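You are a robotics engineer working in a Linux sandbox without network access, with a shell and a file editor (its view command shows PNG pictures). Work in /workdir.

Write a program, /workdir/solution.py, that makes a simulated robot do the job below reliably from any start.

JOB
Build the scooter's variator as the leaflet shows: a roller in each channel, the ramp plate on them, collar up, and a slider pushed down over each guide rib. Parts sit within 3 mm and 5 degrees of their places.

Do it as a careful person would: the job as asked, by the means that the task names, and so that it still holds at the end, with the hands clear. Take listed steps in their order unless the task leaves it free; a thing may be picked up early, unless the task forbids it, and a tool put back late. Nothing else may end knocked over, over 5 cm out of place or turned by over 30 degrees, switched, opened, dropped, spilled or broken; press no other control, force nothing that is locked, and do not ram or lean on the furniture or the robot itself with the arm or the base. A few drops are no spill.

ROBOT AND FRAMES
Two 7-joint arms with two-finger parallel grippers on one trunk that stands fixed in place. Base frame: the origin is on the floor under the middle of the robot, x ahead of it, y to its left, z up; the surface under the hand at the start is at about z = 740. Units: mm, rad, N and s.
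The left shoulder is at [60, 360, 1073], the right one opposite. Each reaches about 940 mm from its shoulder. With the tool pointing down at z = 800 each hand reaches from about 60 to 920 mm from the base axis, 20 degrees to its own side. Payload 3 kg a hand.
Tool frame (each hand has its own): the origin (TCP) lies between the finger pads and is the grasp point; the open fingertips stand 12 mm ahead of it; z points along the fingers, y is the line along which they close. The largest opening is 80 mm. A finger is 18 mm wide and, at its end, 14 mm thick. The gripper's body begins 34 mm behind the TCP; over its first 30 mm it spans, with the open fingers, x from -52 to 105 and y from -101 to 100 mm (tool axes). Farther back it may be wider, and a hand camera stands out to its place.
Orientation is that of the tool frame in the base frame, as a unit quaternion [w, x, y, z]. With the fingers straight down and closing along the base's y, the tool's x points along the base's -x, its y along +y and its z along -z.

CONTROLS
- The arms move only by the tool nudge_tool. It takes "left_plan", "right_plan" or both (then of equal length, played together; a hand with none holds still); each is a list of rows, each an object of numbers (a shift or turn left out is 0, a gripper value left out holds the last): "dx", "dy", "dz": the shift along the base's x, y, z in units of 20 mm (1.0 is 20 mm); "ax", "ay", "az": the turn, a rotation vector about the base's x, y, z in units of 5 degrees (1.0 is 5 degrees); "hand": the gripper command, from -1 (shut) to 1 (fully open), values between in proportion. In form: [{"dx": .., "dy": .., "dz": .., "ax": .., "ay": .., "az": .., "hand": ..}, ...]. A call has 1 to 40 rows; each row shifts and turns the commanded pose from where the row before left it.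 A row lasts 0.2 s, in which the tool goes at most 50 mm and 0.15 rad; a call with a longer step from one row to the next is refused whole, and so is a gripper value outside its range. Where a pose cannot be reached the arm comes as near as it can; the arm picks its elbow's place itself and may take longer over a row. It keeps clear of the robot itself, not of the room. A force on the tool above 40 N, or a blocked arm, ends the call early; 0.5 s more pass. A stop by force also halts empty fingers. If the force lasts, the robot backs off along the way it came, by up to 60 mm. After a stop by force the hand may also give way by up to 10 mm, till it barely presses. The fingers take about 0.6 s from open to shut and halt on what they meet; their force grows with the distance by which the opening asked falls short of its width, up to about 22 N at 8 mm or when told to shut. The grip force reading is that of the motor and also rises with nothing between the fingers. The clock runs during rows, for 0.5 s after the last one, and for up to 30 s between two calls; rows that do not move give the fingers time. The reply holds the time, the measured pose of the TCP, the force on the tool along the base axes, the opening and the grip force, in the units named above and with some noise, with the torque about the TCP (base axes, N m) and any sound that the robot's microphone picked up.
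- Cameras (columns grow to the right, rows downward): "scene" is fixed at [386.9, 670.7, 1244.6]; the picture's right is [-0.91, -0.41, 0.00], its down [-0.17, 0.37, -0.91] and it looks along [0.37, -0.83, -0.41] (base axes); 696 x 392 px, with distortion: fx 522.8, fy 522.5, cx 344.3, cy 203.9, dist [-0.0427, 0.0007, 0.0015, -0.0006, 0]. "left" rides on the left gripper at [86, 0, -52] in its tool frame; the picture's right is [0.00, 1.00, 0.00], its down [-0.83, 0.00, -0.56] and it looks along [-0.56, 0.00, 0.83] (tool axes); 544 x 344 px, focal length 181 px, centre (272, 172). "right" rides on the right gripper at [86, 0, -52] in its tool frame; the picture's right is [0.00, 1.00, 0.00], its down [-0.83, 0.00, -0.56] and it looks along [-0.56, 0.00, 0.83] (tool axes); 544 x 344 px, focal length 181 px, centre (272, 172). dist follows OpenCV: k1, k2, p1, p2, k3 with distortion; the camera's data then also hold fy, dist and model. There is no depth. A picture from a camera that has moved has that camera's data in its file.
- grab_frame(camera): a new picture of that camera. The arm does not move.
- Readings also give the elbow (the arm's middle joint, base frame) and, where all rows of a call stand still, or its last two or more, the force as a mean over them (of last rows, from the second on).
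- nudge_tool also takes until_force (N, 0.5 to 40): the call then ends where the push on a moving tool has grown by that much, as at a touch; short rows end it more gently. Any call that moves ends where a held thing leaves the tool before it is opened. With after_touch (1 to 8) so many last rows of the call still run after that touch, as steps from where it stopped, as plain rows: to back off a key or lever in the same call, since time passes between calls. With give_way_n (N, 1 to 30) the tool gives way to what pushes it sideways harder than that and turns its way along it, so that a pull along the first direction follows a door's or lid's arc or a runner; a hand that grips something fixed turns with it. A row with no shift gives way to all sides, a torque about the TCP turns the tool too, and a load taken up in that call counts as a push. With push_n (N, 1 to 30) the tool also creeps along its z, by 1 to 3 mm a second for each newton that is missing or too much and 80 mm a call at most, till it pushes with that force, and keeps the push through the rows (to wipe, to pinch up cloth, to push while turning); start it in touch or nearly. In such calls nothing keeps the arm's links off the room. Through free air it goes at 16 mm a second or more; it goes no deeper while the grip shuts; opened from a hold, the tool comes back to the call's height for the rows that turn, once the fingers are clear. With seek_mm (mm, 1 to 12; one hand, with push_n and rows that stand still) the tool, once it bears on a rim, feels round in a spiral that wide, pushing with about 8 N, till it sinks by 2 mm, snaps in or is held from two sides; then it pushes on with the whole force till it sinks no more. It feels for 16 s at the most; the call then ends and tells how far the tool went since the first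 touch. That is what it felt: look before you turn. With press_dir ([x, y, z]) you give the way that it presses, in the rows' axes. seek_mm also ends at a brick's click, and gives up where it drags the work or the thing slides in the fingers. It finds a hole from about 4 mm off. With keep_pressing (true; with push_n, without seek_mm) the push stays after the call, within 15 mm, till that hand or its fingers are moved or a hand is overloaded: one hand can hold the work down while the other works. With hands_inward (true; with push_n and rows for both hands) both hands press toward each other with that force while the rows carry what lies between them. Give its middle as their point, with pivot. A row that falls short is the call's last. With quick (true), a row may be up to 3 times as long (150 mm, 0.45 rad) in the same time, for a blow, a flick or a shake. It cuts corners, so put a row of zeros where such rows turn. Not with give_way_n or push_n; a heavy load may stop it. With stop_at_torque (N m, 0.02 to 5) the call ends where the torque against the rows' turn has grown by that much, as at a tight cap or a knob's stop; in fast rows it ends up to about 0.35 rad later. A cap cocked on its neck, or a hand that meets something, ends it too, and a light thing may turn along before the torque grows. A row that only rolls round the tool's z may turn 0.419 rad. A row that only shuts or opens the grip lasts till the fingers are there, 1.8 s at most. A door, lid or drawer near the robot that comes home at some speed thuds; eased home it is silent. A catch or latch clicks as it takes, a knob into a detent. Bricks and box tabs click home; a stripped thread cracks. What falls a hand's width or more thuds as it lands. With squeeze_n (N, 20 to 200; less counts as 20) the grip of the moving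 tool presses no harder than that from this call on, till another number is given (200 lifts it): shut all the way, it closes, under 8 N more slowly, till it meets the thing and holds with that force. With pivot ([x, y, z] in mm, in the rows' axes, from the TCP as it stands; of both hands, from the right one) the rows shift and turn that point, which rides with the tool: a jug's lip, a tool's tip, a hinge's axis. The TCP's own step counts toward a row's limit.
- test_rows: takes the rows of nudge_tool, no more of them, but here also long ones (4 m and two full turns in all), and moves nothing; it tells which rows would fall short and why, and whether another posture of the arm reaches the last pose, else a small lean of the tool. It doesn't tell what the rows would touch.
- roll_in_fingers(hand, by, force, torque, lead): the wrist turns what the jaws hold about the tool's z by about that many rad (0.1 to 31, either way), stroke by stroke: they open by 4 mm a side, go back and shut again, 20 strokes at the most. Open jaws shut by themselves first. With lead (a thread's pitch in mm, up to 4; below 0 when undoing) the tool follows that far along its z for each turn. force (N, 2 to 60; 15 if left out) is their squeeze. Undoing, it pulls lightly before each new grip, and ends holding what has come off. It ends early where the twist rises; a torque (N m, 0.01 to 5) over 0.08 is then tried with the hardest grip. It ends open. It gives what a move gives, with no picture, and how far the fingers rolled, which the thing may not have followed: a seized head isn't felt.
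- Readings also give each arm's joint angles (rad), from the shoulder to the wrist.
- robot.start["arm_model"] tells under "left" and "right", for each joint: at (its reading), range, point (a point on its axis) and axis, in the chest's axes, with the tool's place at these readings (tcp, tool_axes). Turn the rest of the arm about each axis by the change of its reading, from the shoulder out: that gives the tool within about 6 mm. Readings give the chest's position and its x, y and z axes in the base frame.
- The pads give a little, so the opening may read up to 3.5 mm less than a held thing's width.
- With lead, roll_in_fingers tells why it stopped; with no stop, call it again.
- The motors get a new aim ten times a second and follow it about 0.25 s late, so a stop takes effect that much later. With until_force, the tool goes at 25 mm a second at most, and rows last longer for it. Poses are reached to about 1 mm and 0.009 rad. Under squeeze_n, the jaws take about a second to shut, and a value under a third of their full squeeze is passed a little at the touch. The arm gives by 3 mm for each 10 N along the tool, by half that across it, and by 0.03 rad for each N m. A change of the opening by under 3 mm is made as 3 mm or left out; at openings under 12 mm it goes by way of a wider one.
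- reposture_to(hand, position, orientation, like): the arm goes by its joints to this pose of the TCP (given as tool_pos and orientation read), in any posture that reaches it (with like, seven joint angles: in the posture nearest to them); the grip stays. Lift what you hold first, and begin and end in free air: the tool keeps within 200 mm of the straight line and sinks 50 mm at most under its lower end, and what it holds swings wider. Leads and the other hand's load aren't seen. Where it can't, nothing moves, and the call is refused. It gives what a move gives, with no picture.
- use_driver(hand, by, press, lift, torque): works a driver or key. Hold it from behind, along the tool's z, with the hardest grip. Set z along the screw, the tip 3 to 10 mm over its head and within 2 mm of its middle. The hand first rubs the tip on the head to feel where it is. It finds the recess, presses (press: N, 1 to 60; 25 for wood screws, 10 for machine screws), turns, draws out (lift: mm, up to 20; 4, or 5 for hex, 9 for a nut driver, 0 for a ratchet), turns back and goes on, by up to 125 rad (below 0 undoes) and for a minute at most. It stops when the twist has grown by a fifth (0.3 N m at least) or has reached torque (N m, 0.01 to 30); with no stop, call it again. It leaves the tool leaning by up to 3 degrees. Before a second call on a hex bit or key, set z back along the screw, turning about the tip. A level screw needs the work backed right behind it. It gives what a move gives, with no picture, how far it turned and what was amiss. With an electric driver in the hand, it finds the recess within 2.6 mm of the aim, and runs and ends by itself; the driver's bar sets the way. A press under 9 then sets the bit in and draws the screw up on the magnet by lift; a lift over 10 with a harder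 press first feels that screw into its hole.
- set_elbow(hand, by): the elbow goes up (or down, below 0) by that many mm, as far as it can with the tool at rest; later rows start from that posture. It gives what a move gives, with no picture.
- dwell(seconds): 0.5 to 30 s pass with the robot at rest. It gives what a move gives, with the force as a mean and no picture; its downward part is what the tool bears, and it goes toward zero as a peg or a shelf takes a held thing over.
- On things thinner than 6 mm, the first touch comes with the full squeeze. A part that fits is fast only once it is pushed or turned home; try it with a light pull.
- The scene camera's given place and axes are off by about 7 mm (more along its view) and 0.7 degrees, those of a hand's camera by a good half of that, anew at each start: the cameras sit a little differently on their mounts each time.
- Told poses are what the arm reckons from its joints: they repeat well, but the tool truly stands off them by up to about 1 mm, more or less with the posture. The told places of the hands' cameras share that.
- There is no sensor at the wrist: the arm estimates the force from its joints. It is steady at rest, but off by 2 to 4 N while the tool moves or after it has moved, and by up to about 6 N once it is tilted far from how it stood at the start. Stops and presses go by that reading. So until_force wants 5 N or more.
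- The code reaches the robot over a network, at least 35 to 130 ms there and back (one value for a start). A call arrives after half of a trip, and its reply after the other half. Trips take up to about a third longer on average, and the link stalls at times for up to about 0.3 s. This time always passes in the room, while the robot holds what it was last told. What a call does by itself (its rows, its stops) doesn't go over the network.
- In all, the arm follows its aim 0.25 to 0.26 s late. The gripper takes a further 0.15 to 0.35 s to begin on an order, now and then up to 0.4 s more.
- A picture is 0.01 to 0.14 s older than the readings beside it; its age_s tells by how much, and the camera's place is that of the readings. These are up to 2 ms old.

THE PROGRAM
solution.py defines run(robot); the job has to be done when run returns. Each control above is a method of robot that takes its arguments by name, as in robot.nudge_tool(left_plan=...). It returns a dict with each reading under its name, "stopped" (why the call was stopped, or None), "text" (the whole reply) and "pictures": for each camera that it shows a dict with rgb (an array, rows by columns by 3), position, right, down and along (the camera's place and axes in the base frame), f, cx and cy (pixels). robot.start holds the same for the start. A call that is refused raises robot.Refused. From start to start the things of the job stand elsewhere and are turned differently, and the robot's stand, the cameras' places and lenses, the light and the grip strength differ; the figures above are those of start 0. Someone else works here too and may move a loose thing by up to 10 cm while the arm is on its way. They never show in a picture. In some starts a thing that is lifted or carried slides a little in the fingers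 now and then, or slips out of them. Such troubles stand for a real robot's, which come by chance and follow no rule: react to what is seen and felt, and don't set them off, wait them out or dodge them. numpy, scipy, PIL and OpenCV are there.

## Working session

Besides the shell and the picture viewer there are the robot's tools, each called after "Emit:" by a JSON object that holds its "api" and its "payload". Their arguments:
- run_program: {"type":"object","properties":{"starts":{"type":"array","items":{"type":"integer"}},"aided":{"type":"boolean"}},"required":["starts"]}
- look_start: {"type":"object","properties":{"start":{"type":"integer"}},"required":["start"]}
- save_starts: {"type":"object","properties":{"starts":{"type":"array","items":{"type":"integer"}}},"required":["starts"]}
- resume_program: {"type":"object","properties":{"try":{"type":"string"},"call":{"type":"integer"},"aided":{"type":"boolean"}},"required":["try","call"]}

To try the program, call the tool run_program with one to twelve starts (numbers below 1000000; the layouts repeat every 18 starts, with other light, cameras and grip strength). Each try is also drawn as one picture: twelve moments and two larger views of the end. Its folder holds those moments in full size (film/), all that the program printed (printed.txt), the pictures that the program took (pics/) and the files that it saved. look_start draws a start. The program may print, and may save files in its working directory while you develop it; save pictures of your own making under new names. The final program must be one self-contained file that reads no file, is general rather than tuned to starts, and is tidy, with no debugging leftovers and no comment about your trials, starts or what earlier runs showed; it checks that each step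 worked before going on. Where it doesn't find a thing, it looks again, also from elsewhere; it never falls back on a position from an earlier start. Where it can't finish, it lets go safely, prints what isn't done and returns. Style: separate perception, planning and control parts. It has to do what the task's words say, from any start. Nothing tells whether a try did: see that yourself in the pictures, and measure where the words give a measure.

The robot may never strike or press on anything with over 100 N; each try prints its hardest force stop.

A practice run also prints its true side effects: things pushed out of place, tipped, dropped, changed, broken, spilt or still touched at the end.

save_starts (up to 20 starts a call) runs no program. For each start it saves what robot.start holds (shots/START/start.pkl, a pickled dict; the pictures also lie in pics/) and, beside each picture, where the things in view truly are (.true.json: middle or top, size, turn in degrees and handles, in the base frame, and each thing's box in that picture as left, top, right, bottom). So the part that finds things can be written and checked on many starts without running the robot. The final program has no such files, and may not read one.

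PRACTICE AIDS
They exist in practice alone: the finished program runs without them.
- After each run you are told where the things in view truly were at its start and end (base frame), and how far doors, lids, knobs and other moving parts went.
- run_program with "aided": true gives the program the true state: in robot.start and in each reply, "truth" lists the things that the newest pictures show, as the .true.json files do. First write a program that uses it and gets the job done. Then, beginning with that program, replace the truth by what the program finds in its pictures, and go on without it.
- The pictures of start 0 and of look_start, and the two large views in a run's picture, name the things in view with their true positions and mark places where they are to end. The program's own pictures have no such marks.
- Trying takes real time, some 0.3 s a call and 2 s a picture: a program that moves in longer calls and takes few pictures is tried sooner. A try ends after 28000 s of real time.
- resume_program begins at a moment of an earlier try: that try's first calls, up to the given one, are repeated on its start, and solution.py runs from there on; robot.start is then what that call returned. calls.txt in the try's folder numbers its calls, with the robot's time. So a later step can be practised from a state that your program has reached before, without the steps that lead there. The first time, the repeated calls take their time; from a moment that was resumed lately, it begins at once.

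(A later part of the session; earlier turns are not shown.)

```bash
cd /workdir && cat src/00_head.py && sed -n 1,260p src/40_scene.py
```

```text
"""Builds a scooter's variator: six rollers, the ramp plate and three guide sliders.

The file has five parts: the shapes of things, perception, planning, control, and the job.
Lengths are in mm and angles in degrees; a pose is a 4 x 4 matrix in the robot's base frame.
"""
import contextlib
import functools
import itertools
from dataclasses import dataclass

import cv2
import numpy as np
from scipy.optimize import linear_sum_assignment
from scipy.spatial import ConvexHull
from scipy.spatial.transform import Rotation

SIDES = ("left", "right")
UP = np.array([0.0, 0.0, 1.0])


class Setback(Exception):
    """A step did not work; the job takes stock and tries again."""


def turn(axis, degrees):
    """The pose that turns about "x", "y" or "z"."""
    out = np.eye(4)
    out[:3, :3] = Rotation.from_euler(axis, degrees, degrees=True).as_matrix()
    return out


def shift(x=0.0, y=0.0, z=0.0):
    out = np.eye(4)
    out[:3, 3] = x, y, z
    return out


def inverse(pose):
    out = np.zeros_like(pose)
    out[..., :3, :3] = np.swapaxes(pose[..., :3, :3], -1, -2)
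    out[..., :3, 3] = -np.einsum("...ji,...j->...i", pose[..., :3, :3], pose[..., :3, 3])
    out[..., 3, 3] = 1
    return out


def apply(pose, points):
    return np.asarray(points, float) @ pose[:3, :3].T + pose[:3, 3]


def moved_to(pose, position):
    out = pose.copy()
    out[:3, 3] = position
    return out


def twisted(pose, rotation_vector):
    """The pose turned about its own origin by a rotation vector (rad, base axes)."""
    out = pose.copy()
    out[:3, :3] = Rotation.from_rotvec(rotation_vector).as_matrix() @ pose[:3, :3]
    return out


def rotation_between(start, end):
    return Rotation.from_matrix(end[:3, :3] @ start[:3, :3].T).as_rotvec()


def unit(vectors):
    return vectors / (np.linalg.norm(vectors, axis=-1, keepdims=True) + 1e-12)


def angle_between(a, b):
    return np.degrees(np.arccos(np.clip(unit(a) @ unit(b), -1, 1)))


def yaw_of(pose):
    return np.degrees(np.arctan2(pose[1, 0], pose[0, 0]))


def wrapped(angle, period=360.0):
    return (angle + period / 2) % period - period / 2


def apart(a, b):
    """The level distance between two points."""
    return float(np.hypot(a[0] - b[0], a[1] - b[1]))


# --------------------------------------------------------------------------------------
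# Perception: the work place and the parts in it
# --------------------------------------------------------------------------------------

SHAPES = {"roller": ROLLER, "plate": PLATE, "slider": SLIDER}
SEATS = {"roller": ROLLER_SEATS, "plate": [shift(z=PLATE_SEAT)], "slider": SLIDER_SEATS}
RESTS = {"roller": ROLLER_RESTS + [shift(z=CRADLE_HEIGHT)], "slider": SLIDER_RESTS}
YAWS = {"roller": range(0, 180, 15), "plate": range(0, 120, 8), "slider": range(0, 360, 10)}
TUMBLES = {"roller": [turn("x", angle) for angle in (0, 25, 50, 90)], "slider": SLIDER_RESTS}
# How a small part shows from afar: its colour, the height and size of the patch, and the vote that it gets at least.
LOOKS = {"roller": (is_green_or_gold, 12, 12, 0.3), "slider": (is_slate, 9, 14, 0.2)}
# Points on top of a seated roller and plate, and points all over the plate's face.
ROLLER_MARKS, PLATE_MARKS = box_corners((-3, 0, 3), (-4, 0, 4), [8.6]), ring_points(25, PLATE_THICKNESS)
FACE_MARKS = np.vstack([ring_points(radius, PLATE_THICKNESS + 0.7, int(2 * radius), angle + notch, angle + 120 - notch)
                        for radius in np.arange(15.5, 43) for angle in (0, 120, 240)
                        for notch in [np.degrees(np.arcsin(7.5 / radius)) * (radius > 32.7)]])
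SEAT_PLAY = {"roller": (0.5, 0.5, 0.3, 2, FIXED, 2), "plate": (1, 1, 2, 3, 3, 3), "slider": (1, 1, 1.5, 3, 3, 3)}
# How far from its seat, in mm and degrees, a seated part may seem to be, and what share of its edges may be missing.
SEAT_LIMITS = {"roller": (2.5, 10, 0.64), "plate": (2.5, 4, 0.48), "slider": (3.2, 7, 0.64)}
MOST_TWIST = 2.8        # with the plate turned farther against the ribs, a slider's foot misses the notch
PULLEY_PLAY = (3, 3, 2, FIXED, FIXED, 5)
# How far a part can slide and turn between the fingers, along and about the tool's axes.
HELD_PLAY = {"roller": (1.5, 0.3, 5, FIXED, 12, FIXED), "plate": (2, 0.3, 5, 2, 6, 12),
             "slider": (3, 0.3, 5, FIXED, 12, FIXED)}
# The lead in support that it takes to believe in such a slide; the plate's fit is sure enough to need none.
SLIDE_LEAD = {"roller": 0.2, "plate": -0.05, "slider": 0.08}
LEAST_SUPPORT, GOOD_SUPPORT, LEAST_PRESENCE = 0.3, 0.55, 0.4
LEAFLET_WIDTH, LEAFLET_DEPTH, LEAFLET_HEIGHT = 420.0, 180.0, 270.0


def block(corners, at=np.eye(4)):
    """A thing of which only the bulk matters."""
    shape = Shape(10.0)
    shape.add_solid(corners)
    return shape, at


def find_board(views):
    """The board's pose; its y points away from the robot."""
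    level = BENCH_HEIGHT + BOARD_THICKNESS
    overview = Overview(views, None, (780, 0), (330, 560))
    wood = cv2.morphologyEx(np.uint8(overview.vote(is_wood, level) > 0.5), cv2.MORPH_OPEN, disc(4))
    for patch in overview.patches(wood)[:3]:
        centre, size, angle = cv2.minAreaRect(np.float32(patch))
        if np.abs(np.sort(size) - sorted(BOARD_SIZE)).max() < 40:
            yaw = wrapped(angle + 90 * (size[0] > size[1]), 180) - 90
            fit = fit_shape(BOARD, shift(*centre, level) @ turn("z", yaw), views,
                            (6, 6, 3, FIXED, FIXED, 2), (7, 5, 3, 2, 2))
            if fit.support > LEAST_SUPPORT:
                return fit.pose
    raise Setback("the board is not in sight")


def find_bench(overview, board):
    """The bench, and walls that keep the hand from whatever stands beside it."""
    top = overview.vote(lambda layer: is_bench(layer) + is_wood(layer), board[2, 3] - BOARD_THICKNESS) > 0.5
    places = overview.patches(cv2.morphologyEx(np.uint8(top), cv2.MORPH_OPEN, disc(8)))[0]
    x, y, _ = apply(inverse(board), np.c_[places, np.zeros(len(places))]).T
    front, left, right = y.min() - 4, x.min() - 4, x.max() + 4
    return [block(box_corners((left, right), (front, 800), (-60, -BOARD_THICKNESS)), board),
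            *(block(box_corners(xs, (front + 150, 800), (-60, 300)), board)
              for xs in ((left - 400, left - 100), (right + 100, right + 400)))]


def find_leaflet(overview, board):
    """The leaflet's stand, as a ramp that rises from its lower edge."""
    level = board[2, 3] - BOARD_THICKNESS
    behind = (overview.places - board[:2, 3]) @ board[:2, 1] > BOARD_SIZE[1] / 2
    white = (overview.vote(is_white, level, [(BOARD, board)]) > 0.6) & behind
    patches = [patch for patch in overview.patches(cv2.morphologyEx(np.uint8(white), cv2.MORPH_OPEN, disc(2)))
               if len(patch) > 300]
    if not patches:
        return []
    hull = cv2.approxPolyDP(cv2.convexHull(np.float32(np.vstack(patches))), 3, True)[:, 0]
    start, end = max(zip(hull, np.roll(hull, -1, 0)), key=lambda edge: edge[0][1] - edge[1][1])
    length = apart(start, end)
    half = max(length, 2 * LEAFLET_WIDTH - length) / 2 + 10
    at = shift(*(start + end) / 2, level) @ turn("z", np.degrees(np.arctan2(*(end - start)[::-1])))
    return [block(np.vstack([box_corners((-half, half), (-4, 300), [0]),
                             box_corners((-half, half), (LEAFLET_DEPTH - 4, 300), [LEAFLET_HEIGHT])]), at)]


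def find_pulley(overview, board):
    """Each arm's views are searched apart, as the two arms may disagree by more than a rib is wide."""
    for place, _ in overview.peaks(overview.vote(is_grey, board[2, 3] + 45), 2 * RIM_OUTSIDE, 0.3):
        if on_board(board, place, 0):
            guesses = [shift(*place, board[2, 3]) @ turn("z", yaw) for yaw in range(0, 120, 6)]
            fits = [search_shape(PULLEY, guesses, [view for view in overview.views if view.side == side], 8,
                                 PULLEY_PLAY, finalists=6)[0] for side in SIDES]
            fit = max(fits, key=lambda fit: fit.merit)
            if fit.support > LEAST_SUPPORT:
                return matched_to_ribs(fit.pose, overview.views)
    raise Setback("the pulley is not in sight")


def matched_to_ribs(pulley, views, blockers=()):
    """Of the two poses, 60 degrees apart, that the pulley's channels allow, the one that its ribs bear out."""
    poses, merits = np.array([np.eye(4), turn("z", 60)]), np.zeros(2)
    for view in views:
        seen = fit_shape(PULLEY, pulley, [view], PULLEY_PLAY, blockers=blockers).pose
        merits += [fit_shape(PULLEY, pose, [view], PULLEY_PLAY, (1.5, 1.5), blockers).merit for pose in seen @ poses]
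    return pulley @ poses[merits.argmax()]


def on_board(board, places, margin):
    """Whether these places lie on the board, widened by the margin."""
    local = (np.asarray(places)[..., :2] - board[:2, 3]) @ board[:2, :2]
    return np.all(np.abs(local) < np.array(BOARD_SIZE) / 2 + margin, -1)


def clearest_views(views, place, things, count=3):
    """The nearest views that show what is at this place past these things."""
    around = place + ring_points(6, 0, 8)
    return sorted(views, key=lambda view: np.linalg.norm(view.eye - place)
                  + 1000 * view.hidden(around, things).mean())[:count]


def locate(kind, place, views, board, things):
    """The best fit of a part that rests, in any of its ways, on the board or the bench near that place."""
    floors = [board[2, 3]] * bool(on_board(board, place, 8))
    floors += [board[2, 3] - BOARD_THICKNESS] * (not on_board(board, place, -2))
    blockers = [(shape, pose) for shape, pose in things if apart(pose[:3, 3], place) < 150] + [(BOARD, board)]
    guesses = [shift(*place[:2], floor) @ turn("z", yaw) @ rest
               for floor in floors for rest in RESTS[kind] for yaw in YAWS[kind]]
    views = clearest_views(views, np.append(place[:2], floors[0] + 16), blockers)
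    return search_shape(SHAPES[kind], guesses, views, 6, (2, 2, 0.5, FIXED, FIXED, 6), blockers,
                        finalists=16 if kind == "slider" else 8)[0]


def golden_disc(place, views, board, things):
    """The pose, near that place, of a disc of the plate's size that is gold inside its rim and not gold outside."""
    verdicts = []
    for view in views:
        image = tones(view, board)
        doubtful = ~view.clear(things) | (image[..., 2] > 0.25)
        verdicts.append(cv2.GaussianBlur(np.maximum(is_gold(image), np.float32(0.5 * doubtful)), (0, 0), 1.5))
    rims = np.vstack([ring_points(PLATE_RADIUS + margin, PLATE_THICKNESS / 2, 30) for margin in (-3, 3)])
    best = np.array([[*place[:2], board[2, 3] + 30, 0, 0, 0]])
    for spread in np.geomspace(1, 0.02, 12):
        tried = np.random.normal(best[np.random.randint(len(best), size=3000)],
                                 spread * np.array([20, 20, 25, 0.5, 0.5, 0]))
        points = rims @ Rotation.from_rotvec(-tried[:, 3:]).as_matrix() + tried[:, None, :3]
        votes = sum(np.where(view.inside(pixels := view.project(points)), sample(verdict, pixels), 0.5)
                    for view, verdict in zip(views, verdicts))
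        best = tried[np.argsort(votes @ np.repeat([-1, 1], 30))[:40]]
    return twisted(shift(*best[0, :3]), best[0, 3:])


def locate_plate(place, views, board, things, more_guesses=()):
    """The best fit of the plate, at any height and tilt near that place."""
    rough = golden_disc(place, views, board, things)
    views = clearest_views(views, rough[:3, 3] + 16 * UP, things)
    fit = search_shape(PLATE, [*(rough @ turn("z", yaw) for yaw in YAWS["plate"]), *more_guesses], views, 2.4,
                       (3, 3, 3, 4, 4, 6), things, finalists=6)[0]
    if angle_between(fit.pose[:3, 2], UP) < 2:
        level = shift(*fit.pose[:3, 3]) @ turn("z", yaw_of(fit.pose))
        return fit_shape(PLATE, level, views, (2, 2, 2, FIXED, FIXED, 3), (3, 2, 1.5, 1.5), things)
    return fit


def locate_fallen(kind, place, views, terrain, things, more_guesses=()):
    """The best fit of a part that has fallen onto other things near that place, and lies there any way up."""
    guesses = np.array([shift(*(place[:2] + offset[:2])) @ turn("z", yaw) @ tumble for tumble in TUMBLES[kind]
                        for yaw in range(0, 360, 15)
                        for offset in box_corners((-3, 0, 3), (-3, 0, 3), [0])])
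    guesses[:, 2, 3] -= terrain.room_under(guesses, skin_points(np.vstack(SHAPES[kind].corners), 2), 0)
    blockers = [(shape, pose) for shape, pose in things if apart(pose[:3, 3], place) < 100]
    return search_shape(SHAPES[kind], [*guesses, *more_guesses], views, 1.6, (2, 2, 2, 10, 10, 10), blockers, 24)[0]


def locate_held(kind, held, view):
    """A held part's pose in the tool frame, which stays as given unless the view shows that the part has slid."""
    shape, expected = SHAPES[kind], view.tool @ held
    firm = fit_shape(shape, expected, [view], np.ones(6), frame=view.tool)
    starts = [shift(z=-drop) @ twisted(expected, np.radians(angle) * axis)
              for drop in (0, 2, 4, 6) for angle in range(-20, 21, 4) for axis in (UP, view.tool[:3, 1])]
    slid = max((fit_shape(shape, expected, [view], HELD_PLAY[kind], (3, 2, 1.5, 1.5), frame=view.tool, start=start)
                for start in starts), key=lambda fit: fit.support)
    has_slid = slid.support > max(firm.support + SLIDE_LEAD[kind], 1.5 * LEAST_SUPPORT)
    return inverse(view.tool) @ slid.pose if has_slid else held


@dataclass(eq=False)
class Part:
    kind: str
    pose: np.ndarray
    seen_by: str = None     # the hand that has seen it from close by where it now lies

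    @property
    def middle(self):
        return apply(self.pose, (0, 0, COLLAR_TOP / 2 if self.kind == "plate" else 0))


class Scene:
    """What is where: the furniture, the pulley with what is seated in it, and the loose parts."""

    def __init__(self, views):
        self.board = find_board(views)
        overview = Overview(views, self.board, self.board[:2, 3], (300, 560))
        self.pulley = find_pulley(overview, self.board)
        self.board[2, 3] = (self.board[2, 3] + self.pulley[2, 3]) / 2
        room = find_bench(overview, self.board) + find_leaflet(overview, self.board)
        heights = Terrain(room).height(overview.places, 8)
        in_reach = np.min([np.linalg.norm(overview.places - at[:2], axis=-1) for at in SHOULDERS.values()], 0) < 930
        self.open_places = in_reach * (heights < self.board[2, 3]) * cv2.erode(np.uint8(heights > 0), disc(16))
        self.ground = Terrain(room + [(BOARD, self.board)])
        self.stands, self.loose, self.seated, self.vain_places = [], [], {}, []

    def free_seats(self, kind):
        return [number for number in range(len(SEATS[kind])) if (kind, number) not in self.seated]

    def parts(self, kind):
        return [part for part in self.loose if part.kind == kind]

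    def in_pulley(self, part):
        foot = self.pulley[:3, 3]
        return apart(part.middle, foot) < RIM_OUTSIDE and part.middle[2] > foot[2] + CHANNEL_FLOOR

    def missing(self, kind):
        return max(0, len(self.free_seats(kind)) - len(self.parts(kind)))

    def is_vacant(self, pose, but=None):
        return all(np.linalg.norm((pose - part.pose)[:3, 3]) > 10 for part in self.loose if part is not but)

    def assembly(self):
        return [(PULLEY, self.pulley)] + [(SHAPES[kind], self.pulley @ pose) for (kind, _), pose in self.seated.items()]

    def things(self, *without):
        loose = [(SHAPES[part.kind], part.pose) for part in self.loose if part not in without]
        return self.assembly() + self.stands + loose

    def terrain(self, *without):
        return Terrain(self.things(*without), self.ground)

    def free_cradles(self):
        return [pose for shape, pose in self.stands if shape is CRADLE
                and all(apart(pose[:3, 3], part.pose[:3, 3]) > 20 for part in self.loose)]

    def note_stand(self, part):
        """A roller or the plate that lies above the board shows where its stand is."""
        place, height = part.pose[:3, 3], part.pose[2, 3] - self.board[2, 3]
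        if part.kind == "roller" and abs(height - CRADLE_HEIGHT) < 2:
            stand = CRADLE, part.pose
        elif part.kind == "plate" and abs(height - PLATE_STAND_HEIGHT) < 3 and angle_between(part.pose[:3, 2], UP) < 2:
            stand = block(np.vstack([ring_points(26, 0), ring_points(26, -PLATE_STAND_HEIGHT)]), part.pose)
        else:
            return
        self.stands = [other for other in self.stands if apart(other[1][:3, 3], place) > 15] + [stand]

    def find_loose(self, views):
        """Finds anew the parts on the board and the bench; a known one that does not show wants a closer look."""
        overview = Overview(views, self.board, self.board[:2, 3], (300, 560))
        level, known, self.loose = self.board[2, 3], [part for part in self.loose if not self.in_pulley(part)], []
        if self.missing("plate"):
            votes = np.maximum(*(overview.vote(is_gold, level + height) for height in (13, RIM_TOP)))
            fits = [locate_plate(place, views, self.board, self.assembly())
                    for place, _ in overview.peaks(votes * self.open_places, 80, 0.25)[:3]]
            self.adopt("plate", [(fit.support, fit.pose) for fit in fits if fit.support > LEAST_SUPPORT], known)
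```

```bash
cd /workdir && cat src/80_job.py && cat src/70_control.py
```

```text
# --------------------------------------------------------------------------------------
# The job
# --------------------------------------------------------------------------------------

PARKED = {"left": tool_pose((440, 300, 1060), 0), "right": tool_pose((440, -300, 1060), 0)}
UNSEEN_BENCH = [block(box_corners((500, 1300), (-800, 800), (700, 850)))]
SURVEY_SHIFTS = ((0, 0), (-25, 70), (15, -70))
HOVER, ROUGHLY = 25.0, 20.0
LEAST_EYE_HEIGHT = 45.0     # over the rim: from lower down, the camera sees too little of the pulley
MOST_SETBACKS, MOST_IN_A_ROW, MOST_CARRIES = 30, 8, 70
PRESS_DEPTH, WIGGLE_RADII = 4.5, (0, 1.2, 1.2, 2.2, 1.2, 1.2, 0)


class Job:
    def __init__(self, robot):
        self.arms = {side: Arm(robot, side) for side in SIDES}
        self.scene, self.surveys, self.carries = None, 0, 0

    # Getting about

    def terrain(self):
        return self.scene.terrain() if self.scene else Terrain(UNSEEN_BENCH)

    def park(self, arm):
        goal = PARKED[arm.side]
        if apart(arm.aim[:3, 3], goal[:3, 3]) > ROUGHLY:
            arm.follow(plan_path(arm.side, arm.aim, goal, self.terrain(), [arm.gap]), goal, tolerance=ROUGHLY)
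        if arm.winding > 0.5:
            arm.unwind()

    def travel(self, arm, goal, gap=None, **options):
        """Takes one hand to the goal, with the other out of the way."""
        for other in self.arms.values():
            if other is not arm or (arm.winding > 1.2 and not arm.load):
                self.park(other)
        load = load_points(arm.load.kind, arm.load.held) if arm.load else None
        path = plan_path(arm.side, arm.aim, goal, self.terrain(), [arm.gap, gap or arm.gap], load)
        arm.follow(path, goal, gap, **options)

    def look_from(self, side, tool):
        self.travel(self.arms[side], tool, WIDEST, tolerance=ROUGHLY)
        return self.arms[side].look()

    def busy_side(self):
        return max(SIDES, key=lambda side: self.arms[side].aim[0, 3])

    # Taking stock

    def survey(self, board):
        """Views of the whole board from in front and from behind, taken from other places each time."""
        dx, dy = SURVEY_SHIFTS[self.surveys % len(SURVEY_SHIFTS)]
        self.surveys += 1
        stations = [(board[0, 3] + x + dx, board[1, 3] + y + dy, roll, lean)
                    for x, roll, lean, ys in ((-110, 0, -20, (-190, 0, 190)), (86, 180, -25, (190, 0, -190)))
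                    for y in ys]
        return [self.look_from(side, camera_pose((x, y, board[2, 3] + 196), roll, lean))
                for side in sorted(SIDES, key=lambda side: side != self.busy_side())
                for x, y, roll, lean in stations if (y >= 0) == (side == "left")]

    def explore(self):
        """Finds the work place, how the cameras show colours, and how they sit on the hands."""
        dx, dy = SURVEY_SHIFTS[self.surveys % len(SURVEY_SHIFTS)]
        views = [self.look_from(side, camera_pose((600 + dx, y + dy, 1060), 0, -15))
                 for side, y in zip(SIDES, (150, -150))]
        for view in views:
            view.wood = self.arms[view.side].wood = calibrate_wood(view)
        try:
            views += self.survey(find_board(views))
        except Setback:
            self.surveys += 1
            raise
        for arm in self.arms.values():
            own = [view for view in views if view.side == arm.side]
            arm.mount, support = calibrate_mount(own)
            if support < LEAST_SUPPORT:
                raise Setback(f"the {arm.side} camera does not show the fingers")
            for view in own:
                view.mount = arm.mount
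        self.scene = Scene(views)
        return views

    def inspect(self):
        """Looks into the pulley from above, from both sides of its post, and checks the seats."""
        scene, side, views = self.scene, self.busy_side(), []
        for offset in (-28, 28) if side == "right" else (28, -28):
            eye = scene.pulley[:3, 3] + (0, offset, RIM_TOP + 105)
            views.append(self.look_from(side, plan_top_view(side, self.arms[side].aim, eye, scene.terrain(), WIDEST)))
        scene.check_seats(views)
        return views

    def close_views(self, part, sides):
        """Two views of a part from close by, with whichever of these hands is best placed."""
        side, tools = plan_looks(part.middle, self.scene.terrain(), self.scene.things(part),
                                 {side: self.arms[side].aim for side in sides}, WIDEST)
        return [self.look_from(side, tool) for tool in tools]

    def examine(self):
        """Looks closely at the parts that are known only roughly; those that are not there are forgotten."""
        scene = self.scene
        while rough := [part for part in scene.loose if not part.seen_by]:
            part = min(rough, key=lambda part: apart(part.pose[:3, 3], self.arms[self.busy_side()].aim[:3, 3]))
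            views = self.close_views(part, SIDES)
            if not (views and scene.refine(part, views)) or scene.proves_seated(part, views):
                scene.forget(part)
            for other in rough:
                if views and other is not part and scene.shown_closely(other, views):
                    scene.refine(other, views)

    def take_stock(self):
        """Finds all the parts; if some are missing, it looks again from elsewhere."""
        for _ in SURVEY_SHIFTS:
            from_above = self.inspect() if self.scene else None
            views = self.survey(self.scene.board) if self.scene else self.explore()
            self.scene.find_loose(views)
            self.examine()
            for kind in filter(self.scene.missing, LOOKS):
                from_above = from_above or self.inspect()
                self.scene.find_fallen(kind, from_above)
            if not any(map(self.scene.missing, SEATS)):
                return

    # Handling

    def pick(self, arm, leg):
        """Comes down beside or over the part, takes it, and lifts it.

        The two arms disagree by a millimetre or two, so a hand goes only by what its own camera has seen.
        """
        part, way_out = leg.part, shift(*leg.way_out)
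        seen_by, part.seen_by = part.seen_by, None
        if seen_by != arm.side:
            self.scene.confirm(part, self.close_views(part, [arm.side]))
        self.travel(arm, shift(z=HOVER) @ way_out @ leg.picking_pose, leg.opening)
        if not self.scene.confirm(part, [arm.look()]):
            self.scene.forget(part)
            raise Setback(f"the {part.kind} is no longer where it was")
        arm.settle_at(shift(z=14) @ way_out @ leg.picking_pose, 0.5)
        if arm.rise(-14, step=3, until_force=8):
            raise Setback(f"the hand touched something on its way down to the {part.kind}")
        entry = arm.aim
        try:
            if any(leg.way_out) and arm.move(inverse(way_out) @ entry, step=3, until_force=8):
                raise Setback(f"the hand touched something on its way in to the {part.kind}")
            self.grip(arm, leg)
        finally:
            if any(leg.way_out):
                arm.move(shift(z=2) @ entry, step=3)
        self.lift(arm, 15)

    def lift(self, arm, height):
        """Lifts the load; if it is stuck, or takes the pulley along, it is lowered again and let go."""
        kind = arm.load.kind
        slide = way_from_eaves(apply(arm.pose, load_points(kind, arm.load.held)), self.scene.pulley)
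        if slide.any():
            arm.move(shift(*slide + 2 * UP) @ arm.aim, step=3, until_force=10)
        start = arm.pose
        over_pulley = self.scene.in_pulley(Part(kind, start @ arm.load.held))
        if arm.rise(height, step=3, until_force=7) or (over_pulley and not self.sight_pulley(arm)):
            arm.move(start, step=2, until_force=12)
            arm.release()
            raise Setback(f"the {kind} is stuck")

    def sight_pulley(self, arm):
        """Looks at the load, which may have slid, and past it at the pulley; tells if that shows as it should."""
        view, load = arm.look(), arm.load
        load.held = locate_held(load.kind, load.held, view)
        return self.scene.refit_pulley([view], not self.scene.free_seats("plate"),
                                       [(SHAPES[load.kind], view.tool @ load.held)])

    def grip(self, arm, leg):
        part = leg.part
        arm.shut()
        if arm.gap < LEAST_GAP or (leg.seat is not None and abs(arm.gap - leg.width) > 2.5):
            arm.release()
            raise Setback(f"the fingers did not get hold of the {part.kind}")
        held = inverse(leg.grasp)
        held[[0, 2], 3] = (inverse(arm.pose) @ part.pose)[[0, 2], 3]
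        arm.load = Load(part.kind, held, leg.target if leg.seat is None else part.pose @ leg.turn)
        self.scene.loose.remove(part)

    def aim_at_seat(self, arm, leg, height):
        """Brings the part over its seat and looks; gives the tool's pose for any offset of the part from there."""
        scene, load, seat = self.scene, arm.load, SEATS[arm.load.kind][leg.seat]
        release = inverse(scene.pulley @ seat) @ leg.target

        def over(outward=0.0, up=0.0):
            return scene.pulley @ seat @ shift(outward, 0, up) @ release @ inverse(load.held)

        eye_height = (over() @ arm.mount - scene.pulley)[2, 3] - RIM_TOP
        self.travel(arm, over(up=max(height, LEAST_EYE_HEIGHT - eye_height)))
        if not self.sight_pulley(arm):
            raise Setback("the pulley does not show as it should")
        return over

    def seat_roller(self, arm, leg):
        over = self.aim_at_seat(arm, leg, 14)
        arm.settle_at(over(up=5), 0.25)
        if arm.rise(-5, step=1, until_force=8):
            raise Setback("the roller did not enter its channel")

    def seat_plate(self, arm, leg):
        over = self.aim_at_seat(arm, leg, 45)
        arm.settle_at(over(up=18), 0.4)
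        if not arm.rise(-14, step=2, until_force=8):
            arm.rise(-8, step=0.7, until_force=6)
        if not self.work_down(arm, over(), 2.5):
            raise Setback("the plate did not go down onto the rollers")

    def seat_slider(self, arm, leg):
        """The slider comes down a little inside of the rib, moves out onto it, and is pushed home."""
        over = self.aim_at_seat(arm, leg, 35)
        arm.settle_at(over(-2.5, 22), 0.4)
        if arm.rise(-11, step=1.5, until_force=8):
            raise Setback("the slider did not go over its rib")
        arm.move(shift(*(over(2.4) - over())[:3, 3]) @ arm.aim, step=1)
        arm.rise(-15, step=1, until_force=12)
        if not self.work_down(arm, over(), 1.0):
            raise Setback("the slider did not go down its rib")

    def work_down(self, arm, home, tolerance):
        """Presses the part down; where it catches short of home, the hand circles a little. Tells if it got there."""
        def at_height(z):
            return moved_to(arm.aim, [*arm.aim[:2, 3], z])

        for radius in WIGGLE_RADII:
            before = arm.pose[2, 3]
            pressing = at_height(before - PRESS_DEPTH)
            circle = ring_points(radius, 0, 9, 0, 359) if radius and before > home[2, 3] + tolerance else []
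            arm.move(pressing, *(shift(*offset) @ pressing for offset in circle), pressing, step=1)
            if is_home := before - PRESS_DEPTH / 2 < arm.pose[2, 3] < home[2, 3] + tolerance:
                break
        arm.move(at_height(arm.pose[2, 3]))
        return is_home

    def set_down(self, arm):
        """Puts the load on its resting place and lets go."""
        load = arm.load
        goal = shift(z=0.3) @ load.home @ inverse(load.held)
        self.travel(arm, shift(z=15) @ goal)
        arm.settle_at(shift(z=8) @ goal, 0.5)
        arm.rise(-8, step=1, until_force=6)
        self.scene.loose.append(Part(load.kind, load.home))
        arm.release()
        arm.rise(30)

    def carry(self, leg):
        arm, kind = self.arms[leg.side], leg.part.kind
        self.pick(arm, leg)
        if leg.seat is None:
            self.set_down(arm)
            return
        {"roller": self.seat_roller, "plate": self.seat_plate, "slider": self.seat_slider}[kind](arm, leg)
        arm.release()
        arm.rise(30)
        if not self.scene.check_seat(kind, leg.seat, [arm.look()]):
            self.inspect()
            if (kind, leg.seat) not in self.scene.seated:
                raise Setback(f"the {kind} does not sit in its place")

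    def withdraw(self, arm):
        """Frees a hand after a setback: what it holds goes back, or else down onto whatever is under it."""
        with contextlib.suppress(Setback):
            if arm.load:
                arm.rise(3, step=1)
                self.lift(arm, 22)
                self.set_down(arm)
        if arm.load:
            arm.load = None
            arm.move(moved_to(arm.pose, np.append(arm.pose[:2, 3], BENCH_HEIGHT)), step=4, until_force=6)
            arm.release()
        if arm.aim[2, 3] < BENCH_HEIGHT + 110:
            arm.rise(25, step=3)

    # The whole

    def assemble(self):
        """Carries part after part, in the leaflet's order, and looks over each stage before the next."""
        self.take_stock()
        scene = self.scene
        while kind := next(iter(self.undone()), None):
            self.carries += 1
            if self.carries > MOST_CARRIES or not scene.parts(kind):
                raise Setback(f"no {kind} is to be had")
            leg = plan_leg(kind, scene)
            self.carry(leg)
            self.examine()
            if leg.seat is None and scene.missing(kind):
                self.take_stock()
            elif scene.in_pulley(leg.part) or not scene.free_seats(kind):
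                self.inspect()

    def undone(self):
        """For each kind of part, how many are not in their places."""
        counts = {kind: len(self.scene.free_seats(kind) if self.scene else SEATS[kind]) for kind in SEATS}
        return {kind: count for kind, count in counts.items() if count}

    def work(self):
        """Builds, and begins anew from what it sees after each setback, as long as that leads somewhere."""
        left = []
        while len(left) < MOST_SETBACKS and (len(left) < MOST_IN_A_ROW or left[-1] < left[-MOST_IN_A_ROW]):
            try:
                return self.assemble()
            except Setback as setback:
                print(f"Setback: {setback}.")
                left.append(sum(self.undone().values()))
            for arm in self.arms.values():
                with contextlib.suppress(Setback):
                    self.withdraw(arm)


def run(robot):
    job = Job(robot)
    job.work()
    for arm in job.arms.values():
        with contextlib.suppress(Setback):
            job.park(arm)
    undone = ", ".join(f"{count} of {len(SEATS[kind])} {kind}(s)" for kind, count in job.undone().items())
    print(f"Not done; these are not in their places: {undone}." if undone else "The variator is built.")


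# --------------------------------------------------------------------------------------
# Control
# --------------------------------------------------------------------------------------

ROW_KEYS, MOST_ROWS, ROW_TURN = ("dx", "dy", "dz", "ax", "ay", "az"), 40, 0.14
EMPTY_STEP, LOADED_STEP, LEAST_GAP = 35.0, 20.0, 4.0
EASY_POSTURE = [0.0, -0.5, 0.0, 2.6, 0.0, 1.05, 0.0]


@dataclass
class Load:
    kind: str
    held: np.ndarray        # its pose in the tool frame
    home: np.ndarray        # a pose in which it can be set down


class Arm:
    """One arm with its gripper and its camera."""

    def __init__(self, robot, side):
        self.robot, self.side, self.readings = robot, side, robot.start
        self.aim, self.mount, self.wood, self.load = self.pose, NOMINAL_MOUNT, NOMINAL_WOOD, None

    @property
    def pose(self):
        w, x, y, z = self.readings[f"{self.side}_orientation"]
        pose = shift(*self.readings[f"{self.side}_tool_pos"])
        pose[:3, :3] = Rotation.from_quat([x, y, z, w]).as_matrix()
        return pose

    @property
    def gap(self):
        return self.readings[f"{self.side}_finger_gap"]

    @property
    def winding(self):
        """How far the upper arm has rolled from its easy posture, in rad; this can grow from move to move."""
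        return abs(self.readings[f"{self.side}_joint angles"][2])

    def unwind(self):
        with contextlib.suppress(self.robot.Refused):
            self.readings = self.robot.reposture_to(hand=self.side, position=self.readings[f"{self.side}_tool_pos"],
                                                    orientation=self.readings[f"{self.side}_orientation"],
                                                    like=EASY_POSTURE)
        self.aim = self.pose

    def rows_through(self, poses, step):
        """Rows that lead through these poses and halt at the last, which becomes the aim."""
        rows = []
        for pose in poses:
            slide, spin = pose[:3, 3] - self.aim[:3, 3], rotation_between(self.aim, pose)
            count = int(max(np.linalg.norm(slide) / step, np.linalg.norm(spin) / ROW_TURN)) + 1
            rows += [dict(zip(ROW_KEYS, np.r_[slide / 20, np.degrees(spin) / 5] / count)) for _ in range(count)]
            self.aim = pose
        return rows + [{}]

    def play(self, rows, **options):
        """Plays the rows, and tells why they were stopped if they were."""
        for first in range(0, len(rows), MOST_ROWS):
            try:
                self.readings = self.robot.nudge_tool(**{f"{self.side}_plan": rows[first:first + MOST_ROWS]}, **options)
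            except self.robot.Refused as refusal:
                self.aim = self.pose
                raise Setback(f"the {self.side} arm refused: {refusal}") from None
            stopped = self.readings["stopped"]
            if self.load and (self.gap < LEAST_GAP or "left the tool" in str(stopped)):
                self.aim, lost, self.load = self.pose, self.load, None
                raise Setback(f"the {lost.kind} slipped out of the fingers")
            if stopped:
                self.aim = self.pose
                return stopped
        return None

    def move(self, *poses, step=6.0, **options):
        return self.play(self.rows_through(poses, step), **options)

    def follow(self, path, goal, gap=None, tolerance=3.0):
        """Goes up to the path, sets the opening, goes along the path, and comes down gently to the goal."""
        self.aim = self.pose
        rows = self.rows_through(path[:1], 20.0)
        if gap is not None and abs(gap - self.gap) > 2:
            rows += [{"hand": float(gap / 40 - 1)}, {}]
        stopped = self.play(rows + self.rows_through(path[1:], LOADED_STEP if self.load else EMPTY_STEP))
        for _ in range(2):
            if not stopped and not self.is_at(goal, 2.0):
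                self.aim = self.pose
                stopped = self.move(goal, until_force=10)
        self.aim = self.pose
        if stopped or not self.is_at(goal, tolerance):
            raise Setback(f"the {self.side} arm did not get there ({stopped or 'out of reach'})")

    def is_at(self, goal, tolerance):
        return (np.linalg.norm((self.pose - goal)[:3, 3]) < tolerance
                and np.linalg.norm(rotation_between(self.pose, goal)) < tolerance / 100)

    def rise(self, height, step=6.0, **options):
        return self.move(shift(z=height) @ self.aim, step=step, **options)

    def settle_at(self, goal, tolerance):
        """Comes to the goal, and hunts about it till it is that exact along the closing line."""
        bias = np.zeros(3)
        for wander in (0, 0, 0.6, -0.6, 0.3, -0.9, 0.9, -0.3):
            stopped = self.move(shift(*(bias + wander * unit(goal[:3, 0] * [1, 1, 0]))) @ goal, until_force=8)
            if stopped or not self.is_at(goal, 4.0):
                raise Setback(f"the {self.side} hand was held up ({stopped or 'out of reach'})")
            miss = (goal - self.pose)[:3, 3]
            if abs(miss @ goal[:3, 1]) <= tolerance and np.linalg.norm(miss) < 1.3:
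                break
            bias = np.clip(bias + 0.6 * miss, -2, 2)
        self.aim = shift(*-miss) @ goal

    def shut(self):
        self.play([{"hand": -1.0}, {}, {}])

    def release(self):
        """Opens the fingers by just enough to free what they hold."""
        self.load = None
        self.play([{"hand": min((self.gap + FINGER_PLAY + 0.5) / 40 - 1, 1.0)}, {}, {}])

    def look(self):
        self.readings = self.robot.dwell(seconds=0.5)
        picture = self.robot.grab_frame(camera=self.side)["pictures"][self.side]
        axes = np.eye(4)
        axes[:3, :3] = Rotation.from_matrix(np.transpose([picture[k] for k in ("right", "down", "along")])).as_matrix()
        return View(picture, moved_to(axes @ inverse(NOMINAL_MOUNT), self.pose[:3, 3]), self.gap, self.mount,
                    self.side, self.wood)
```

```bash
cd /workdir && cat src/20_vision.py && cat src/30_finding.py
```

```text
# --------------------------------------------------------------------------------------
# Perception: cameras and the fitting of shapes to pictures
# --------------------------------------------------------------------------------------

NOMINAL_MOUNT = shift(86.4, 0, -52.4) @ turn("y", -34.27) @ turn("z", 90)
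NOMINAL_WOOD = np.array([0.19, -0.36, 0.0])     # the board's tone in a camera without a colour cast
HAND_ROW, GAMMA = 326, 2.2
FIXED = 1e-3


class View:
    """A picture of a hand camera, with the tool's pose and the opening at that moment."""

    def __init__(self, picture, tool, gap, mount, side=None, wood=NOMINAL_WOOD):
        self.side, self.rgb = side, np.asarray(picture["rgb"])
        self.smooth = cv2.GaussianBlur(self.rgb.astype(np.float32), (0, 0), 0.6)
        self.light = cv2.GaussianBlur((self.rgb.astype(np.float32) / 100) ** GAMMA, (0, 0), 0.6)
        self.focal, self.centre = picture["f"], np.array([picture["cx"], picture["cy"]])
        self.tool, self.gap, self.mount, self.wood = tool, gap, mount, wood
        self.fingers = finger_shape(gap)

    @property
    def camera(self):
        return self.tool @ self.mount

    @property
    def eye(self):
        return self.camera[:3, 3]

    def project(self, points):
        local = apply(inverse(self.camera), points)
        return self.centre + self.focal * local[..., :2] / np.maximum(local[..., 2:], 1e-3)

    def rays(self, pixels):
        flat = (np.asarray(pixels, float) - self.centre) / self.focal
        return np.concatenate([flat, np.ones_like(flat[..., :1])], -1) @ self.camera[:3, :3].T

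    def inside(self, pixels, border=3):
        return ((pixels[..., 0] > border) & (pixels[..., 0] < self.rgb.shape[1] - border)
                & (pixels[..., 1] > border) & (pixels[..., 1] < HAND_ROW))

    def hidden(self, points, blockers):
        """Which points lie outside the picture, or behind the fingers or a (shape, pose) of blockers."""
        out = ~self.inside(self.project(points))
        for shape, pose in [(self.fingers, self.tool), *blockers]:
            back = inverse(pose)
            out |= shape.blocks(apply(back, points), apply(back, self.eye), skin=-0.6)
        return out

    def cover(self, things, grow=0):
        """The pixels that these (shape, pose) pairs fill."""
        mask = np.zeros(self.rgb.shape[:2], np.uint8)
        for shape, pose in things:
            for corners in shape.corners:
                corners = apply(pose, corners)
                if ((corners - self.eye) @ self.camera[:3, 2]).min() > 5:
                    outline = cv2.convexHull(np.int32((self.project(corners) - 0.5) * 16))
                    cv2.fillConvexPoly(mask, outline, 1, shift=4)
        return cv2.dilate(mask, np.ones((2 * grow + 1,) * 2, np.uint8)) > 0

    def clear(self, things=(), grow=2):
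        """The pixels that show neither the hand nor these things."""
        mask = ~self.cover([(self.fingers, self.tool), *things], grow)
        mask[HAND_ROW:] = False
        return mask


def sample(image, pixels, interpolation=cv2.INTER_LINEAR):
    pixels = np.clip(pixels - 0.5, -9999, 9999).astype(np.float32)
    return cv2.remap(image, pixels[..., 0], pixels[..., 1], interpolation)


def seen_edges(view, shape, pose, blockers=()):
    """The shape's visible edge points: places, pixels, normals in the picture, lengths in pixels."""
    eye = apply(inverse(pose), view.eye)
    points, directions, lengths = shape.edges(eye)
    places = apply(pose, points)
    if blockers is None:
        keep = view.inside(view.project(places))
    else:
        keep = ~shape.blocks(points, eye) & ~view.hidden(places, blockers)
    places, directions = places[keep], directions[keep] @ pose[:3, :3].T
    pixels = view.project(places)
    along = (view.project(places + 0.05 * directions) - pixels) / 0.05
    return places, pixels, unit(along[:, ::-1] * [-1, 1]), lengths[keep] * np.linalg.norm(along, axis=1)


def edge_profiles(view, pixels, normals, span):
    """Along each normal, in quarter pixels: the step in light, which blur does not shift, and its contrast."""
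    steps = np.arange(-span - 0.75, span + 0.76, 0.25)
    line = pixels[:, None] + steps[:, None] * normals[:, None]
    across = normals[:, None, ::-1] * [-1, 1]
    light = sum(sample(view.light, line + k * across, cv2.INTER_CUBIC) for k in (-0.8, 0, 0.8)) / 3
    rise = np.linalg.norm(light[:, 4:] - light[:, :-4], axis=2) / np.sqrt(3)
    return steps[2:-2], rise, 100 / GAMMA * rise / (np.abs(light[:, 2:-2]).mean(2) + 0.02) ** 0.7


def nearest_edges(view, pixels, normals, span):
    """How far along each normal the likeliest edge lies, and how much to trust it (0 to 1)."""
    steps, rise, contrast = edge_profiles(view, pixels, normals, span)
    peaks = (rise[:, 1:-1] >= rise[:, 2:]) & (rise[:, 1:-1] > rise[:, :-2])
    merit = peaks * np.sqrt(contrast[:, 1:-1]) * np.exp(-0.5 * (steps[1:-1] / (0.6 * span)) ** 2)
    best, rows = merit.argmax(1) + 1, np.arange(len(pixels))
    before, peak, after = (rise[rows, best + k] for k in (-1, 0, 1))
    fine = np.clip(0.125 * (before - after) / (before - 2 * peak + after - 1e-9), -0.25, 0.25)
    return steps[best] + fine, (merit.max(1) > 0) * np.clip((contrast[rows, best] - 2.5) / 9.0, 0, 1)


@dataclass
class Fit:
    pose: np.ndarray
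    support: float      # the share of the visible edges that the pictures bear out
    length: float       # the length of those edges in pixels

    @property
    def merit(self):
        """Edges that are borne out count for a pose, and missing ones against it."""
        return self.length * (1 - 0.35 / max(self.support, 1e-3))


def fit_shape(shape, guess, views, freedom, spans=(4, 3, 2, 1.5, 1.5), blockers=(), frame=np.eye(4),
              start=None):
    """Moves a shape till its edges lie on those in the pictures.

    freedom tells how far it may well be from the guess: three shifts along, and three turns about,
    the axes of frame. With blockers None, nothing counts as hidden.
    """
    pose = guess if start is None else start
    axes = frame[:3, :3]
    stiffness = 1 / np.r_[freedom[:3], np.radians(freedom[3:])] ** 2
    support = length = 0.0
    for span in spans:
        slopes, misses, trusts, lengths = [], [], [], []
        for view in views:
            places, pixels, normals, sizes = seen_edges(view, shape, pose, blockers)
            if not len(places):
                continue
            miss, trust = nearest_edges(view, pixels, normals, span)
            camera = view.camera[:3, :3]
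            local = np.c_[view.focal * normals, -np.sum(normals * (pixels - view.centre), 1)]
            slope = (local / ((places - view.eye) @ camera[:, 2:])) @ camera.T
            slopes.append(np.c_[slope @ axes, np.cross(places - pose[:3, 3], slope) @ axes])
            misses.append(miss)
            trusts.append(trust)
            lengths.append(sizes)
        if not slopes:
            return Fit(pose, 0.0, 0.0)
        slope, miss, trust, sizes = map(np.concatenate, (slopes, misses, trusts, lengths))
        strayed = np.r_[(pose[:3, 3] - guess[:3, 3]) @ axes, rotation_between(guess, pose) @ axes]
        step = np.zeros(6)
        for _ in range(6):
            weight = trust * np.minimum(sizes / 3, 1) / 0.5 ** 2
            weight = weight / (1 + ((miss - slope @ step) / (0.25 * span)) ** 2)
            step = np.linalg.solve(slope.T @ (slope * weight[:, None]) + np.diag(stiffness),
                                   slope.T @ (weight * miss) - stiffness * strayed)
        pose = shift(*(axes @ step[:3])) @ twisted(pose, axes @ step[3:])
        length = float(np.sum(sizes * trust * np.exp(-0.5 * ((miss - slope @ step) / 0.6) ** 2)))
        support = length / sizes.sum()
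    return Fit(pose, support, length)


def search_shape(shape, guesses, views, reach, freedom, blockers=(), finalists=10):
    """The best fit among many guesses, each of which may be off by the reach across the level."""
    steps = np.linspace(-reach, reach, 2 * int(reach / 0.8) + 1)
    offsets = box_corners(steps, steps, [0])
    scores = np.zeros((len(guesses), len(offsets)))
    for view in views:
        across, down = (cv2.Sobel(view.smooth, -1, *order, scale=1 / 8) for order in ((1, 0), (0, 1)))
        tensor = np.dstack([(a * b).mean(-1) for a, b in ((across, across), (across, down), (down, down))])
        tensor = cv2.GaussianBlur(tensor, (0, 0), 1.0)
        for score, guess in zip(scores, guesses):
            places, pixels, normals, sizes = seen_edges(view, shape, guess, blockers)
            if len(places):
                slides = view.project(guess[:3, 3] + offsets) - view.project(guess[:3, 3])
                xx, xy, yy = np.moveaxis(sample(tensor, pixels + slides[:, None]), -1, 0)
                (c, s) = normals.T
                lead = (xx - yy) * (c * c - s * s) + 4 * xy * c * s
                score += (np.clip(np.sqrt(np.maximum(lead, 0)) / 6, 0, 1) - 0.35) @ sizes
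    fits = [fit_shape(shape, shift(*offsets[scores[i].argmax()]) @ guesses[i], views, freedom, (3, 2, 1.5, 1.5),
                      blockers)
            for i in np.argsort(-scores.max(1))[:finalists]]
    return sorted(fits, key=lambda fit: -fit.merit)


def calibrate_mount(views):
    """The camera's true pose in the tool frame, from how the fingers appear at one opening."""
    picture = dict(rgb=np.mean([v.rgb ** GAMMA for v in views], 0) ** (1 / GAMMA), f=views[0].focal,
                   cx=views[0].centre[0], cy=views[0].centre[1])
    view = View(picture, np.eye(4), np.mean([v.gap for v in views]), NOMINAL_MOUNT)
    fingers = Shape(2.0)
    fingers.points = apply(inverse(NOMINAL_MOUNT), view.fingers.points)
    fingers.directions = view.fingers.directions @ NOMINAL_MOUNT[:3, :3]
    fingers.lengths = view.fingers.lengths
    fits = [fit_shape(fingers, NOMINAL_MOUNT, [view], (3, 3, 5, 0.5, 0.5, 0.8), (9, 6, 4, 3), None,
                      NOMINAL_MOUNT, NOMINAL_MOUNT @ shift(*offset))
            for offset in itertools.product((-6, -2, 2, 6), (-6, -2, 2, 6), (-10, -5, 0, 5, 10))]
    best = fit_shape(fingers, NOMINAL_MOUNT, [view], (3, 3, 5, 0.5, 0.5, 0.8), (3, 2, 1.5, 1.5), None,
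                     NOMINAL_MOUNT, max(fits, key=lambda fit: fit.support).pose)
    return NOMINAL_MOUNT @ inverse(best.pose) @ NOMINAL_MOUNT, best.support


# --------------------------------------------------------------------------------------
# Perception: finding things by colour in several pictures at once
# --------------------------------------------------------------------------------------

BENCH_HEIGHT = 740.0
BENCH_TONE = np.array([-0.36, 0.13])     # less the board's


def raw_tones(view):
    """Per pixel the logarithms of red over green, blue over green and brightness."""
    logs = np.log(view.smooth + 4)
    return np.dstack([logs[..., 0] - logs[..., 1], logs[..., 2] - logs[..., 1], logs.mean(-1)])


def calibrate_wood(view):
    """The board's tone in this camera, whatever its cast: a common tone that has the bench's for a partner."""
    step, reach = 0.01, 0.4
    hues = raw_tones(view)[..., :2].reshape(-1, 2) - NOMINAL_WOOD[:2]
    bins = np.arange(-reach, reach + step, step)
    wood, bench = (cv2.GaussianBlur(np.histogram2d(*(hues - offset).T, bins=(bins, bins))[0], (0, 0), 2.5)
                   for offset in (0, BENCH_TONE))
    best = np.unravel_index((wood * np.sqrt(bench)).argmax(), wood.shape)
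    return NOMINAL_WOOD + np.append(bins[list(best)] + step / 2, 0)


def tones(view, board=None):
    """The tones of the pixels, less the board's."""
    image = raw_tones(view)
    if board is not None:
        grid = box_corners(*(np.linspace(-0.48, 0.48, 25) * size for size in BOARD_SIZE), [0])
        pixels = view.project(apply(board, grid))
        found = image[tuple(pixels[view.inside(pixels)].astype(int).T[::-1])]
        found = found[np.linalg.norm((found - view.wood)[:, :2], axis=1) < 0.2]
        if len(found) > 10:
            return (image - np.median(found, 0)).astype(np.float32)
    return (image - view.wood - [0, 0, np.median(image[..., 2])]).astype(np.float32)


def ramp(values, zero, one):
    return np.clip((values - zero) / (one - zero), 0, 1)


def near_tone(image, red, blue, spread):
    return ramp(np.hypot(image[..., 0] - red, image[..., 1] - blue), 1.5 * spread, spread)


def is_wood(image):
    return near_tone(image, 0, 0, 0.12)


def is_bench(image):
    return near_tone(image, *BENCH_TONE, 0.08)


def is_grey(image):
    return near_tone(image, -0.14, 0.29, 0.09)


def is_white(image):
    return is_grey(image) * ramp(image[..., 2], -0.1, 0.1)


def is_slate(image):
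    return is_grey(image) * ramp(image[..., 2], -0.1, -0.3)


def is_gold(image):
    return ramp(image[..., 1], -0.2, -0.35) * ramp(image[..., 0], -0.35, -0.2)


def is_brass(image):
    """From close by, the plate's highlights are white."""
    return np.maximum(is_gold(image), ramp(image[..., 2], 0.15, 0.3))


def is_dark(image):
    return (1 - is_gold(image)) * ramp(image[..., 2], 0.15, -0.05)


def is_green(image):
    return ramp(image[..., 0], -0.48, -0.63) * ramp(image[..., 1], 0.2, 0.1)


def is_green_or_gold(image):
    """A roller is green around a brass core, which is most of what shows when it stands on end."""
    return np.maximum(is_green(image), is_gold(image))


def stands_out(view, shape, pose):
    """Whether the pixels that this thing would fill differ from those around it, as they do even in deep shade."""
    image, inside = tones(view), view.cover([(shape, pose)]) & view.clear()
    around = view.cover([(shape, pose)], 7) & view.clear([(shape, pose)])
    return not (inside.any() and around.any()) or np.linalg.norm(
        np.median(image[inside], 0) - np.median(image[around], 0)) > 0.3


def disc(radius):
    return cv2.getStructuringElement(cv2.MORPH_ELLIPSE, (2 * int(radius) + 1,) * 2)


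class Overview:
    """Several views laid over each other on a level grid, where each votes on what is there."""

    CELL = 1.5

    def __init__(self, views, board, centre, half_size):
        self.views, self.images = views, [tones(view, board) for view in views]
        axes = [np.arange(c - half, c + half, self.CELL) for c, half in zip(centre, half_size)]
        self.places = np.stack(np.meshgrid(*axes, indexing="ij"), -1)

    def vote(self, judge, height, things=()):
        """The mean verdict on the points at this height, of the views that show them past these things."""
        points = np.dstack([self.places, np.full(self.places.shape[:2], height)])
        total, weights = 0.0, 1e-3
        for view, image in zip(self.views, self.images):
            pixels = view.project(points)
            shown = sample(view.clear(things).astype(np.float32), pixels) * view.inside(pixels)
            weight = shown * (200 / np.linalg.norm(points - view.eye, axis=-1)) ** 2
            total, weights = total + weight * judge(sample(image, pixels)), weights + weight
        return (total / weights).astype(np.float32)

    def peaks(self, votes, size, least):
        """The places, best first, where a patch of that size gets at least that mean vote."""
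        kernel = disc(size / 2 / self.CELL).astype(np.float32)
        merit = cv2.filter2D(votes, -1, kernel / kernel.sum())
        merit = cv2.GaussianBlur(merit, (0, 0), size / 8 / self.CELL)
        found = []
        while merit.max() >= least and len(found) < 20:
            best = np.unravel_index(merit.argmax(), merit.shape)
            found.append((self.places[best], float(merit[best])))
            merit[np.linalg.norm(self.places - self.places[best], axis=-1) < size + 4] = 0
        return found

    def patches(self, mask):
        """The places in each connected part of the mask, the largest first."""
        count, labels = cv2.connectedComponents(mask.astype(np.uint8))
        sizes = np.bincount(labels.ravel())
        return [self.places[labels == i] for i in 1 + np.argsort(-sizes[1:])[:40]]
```

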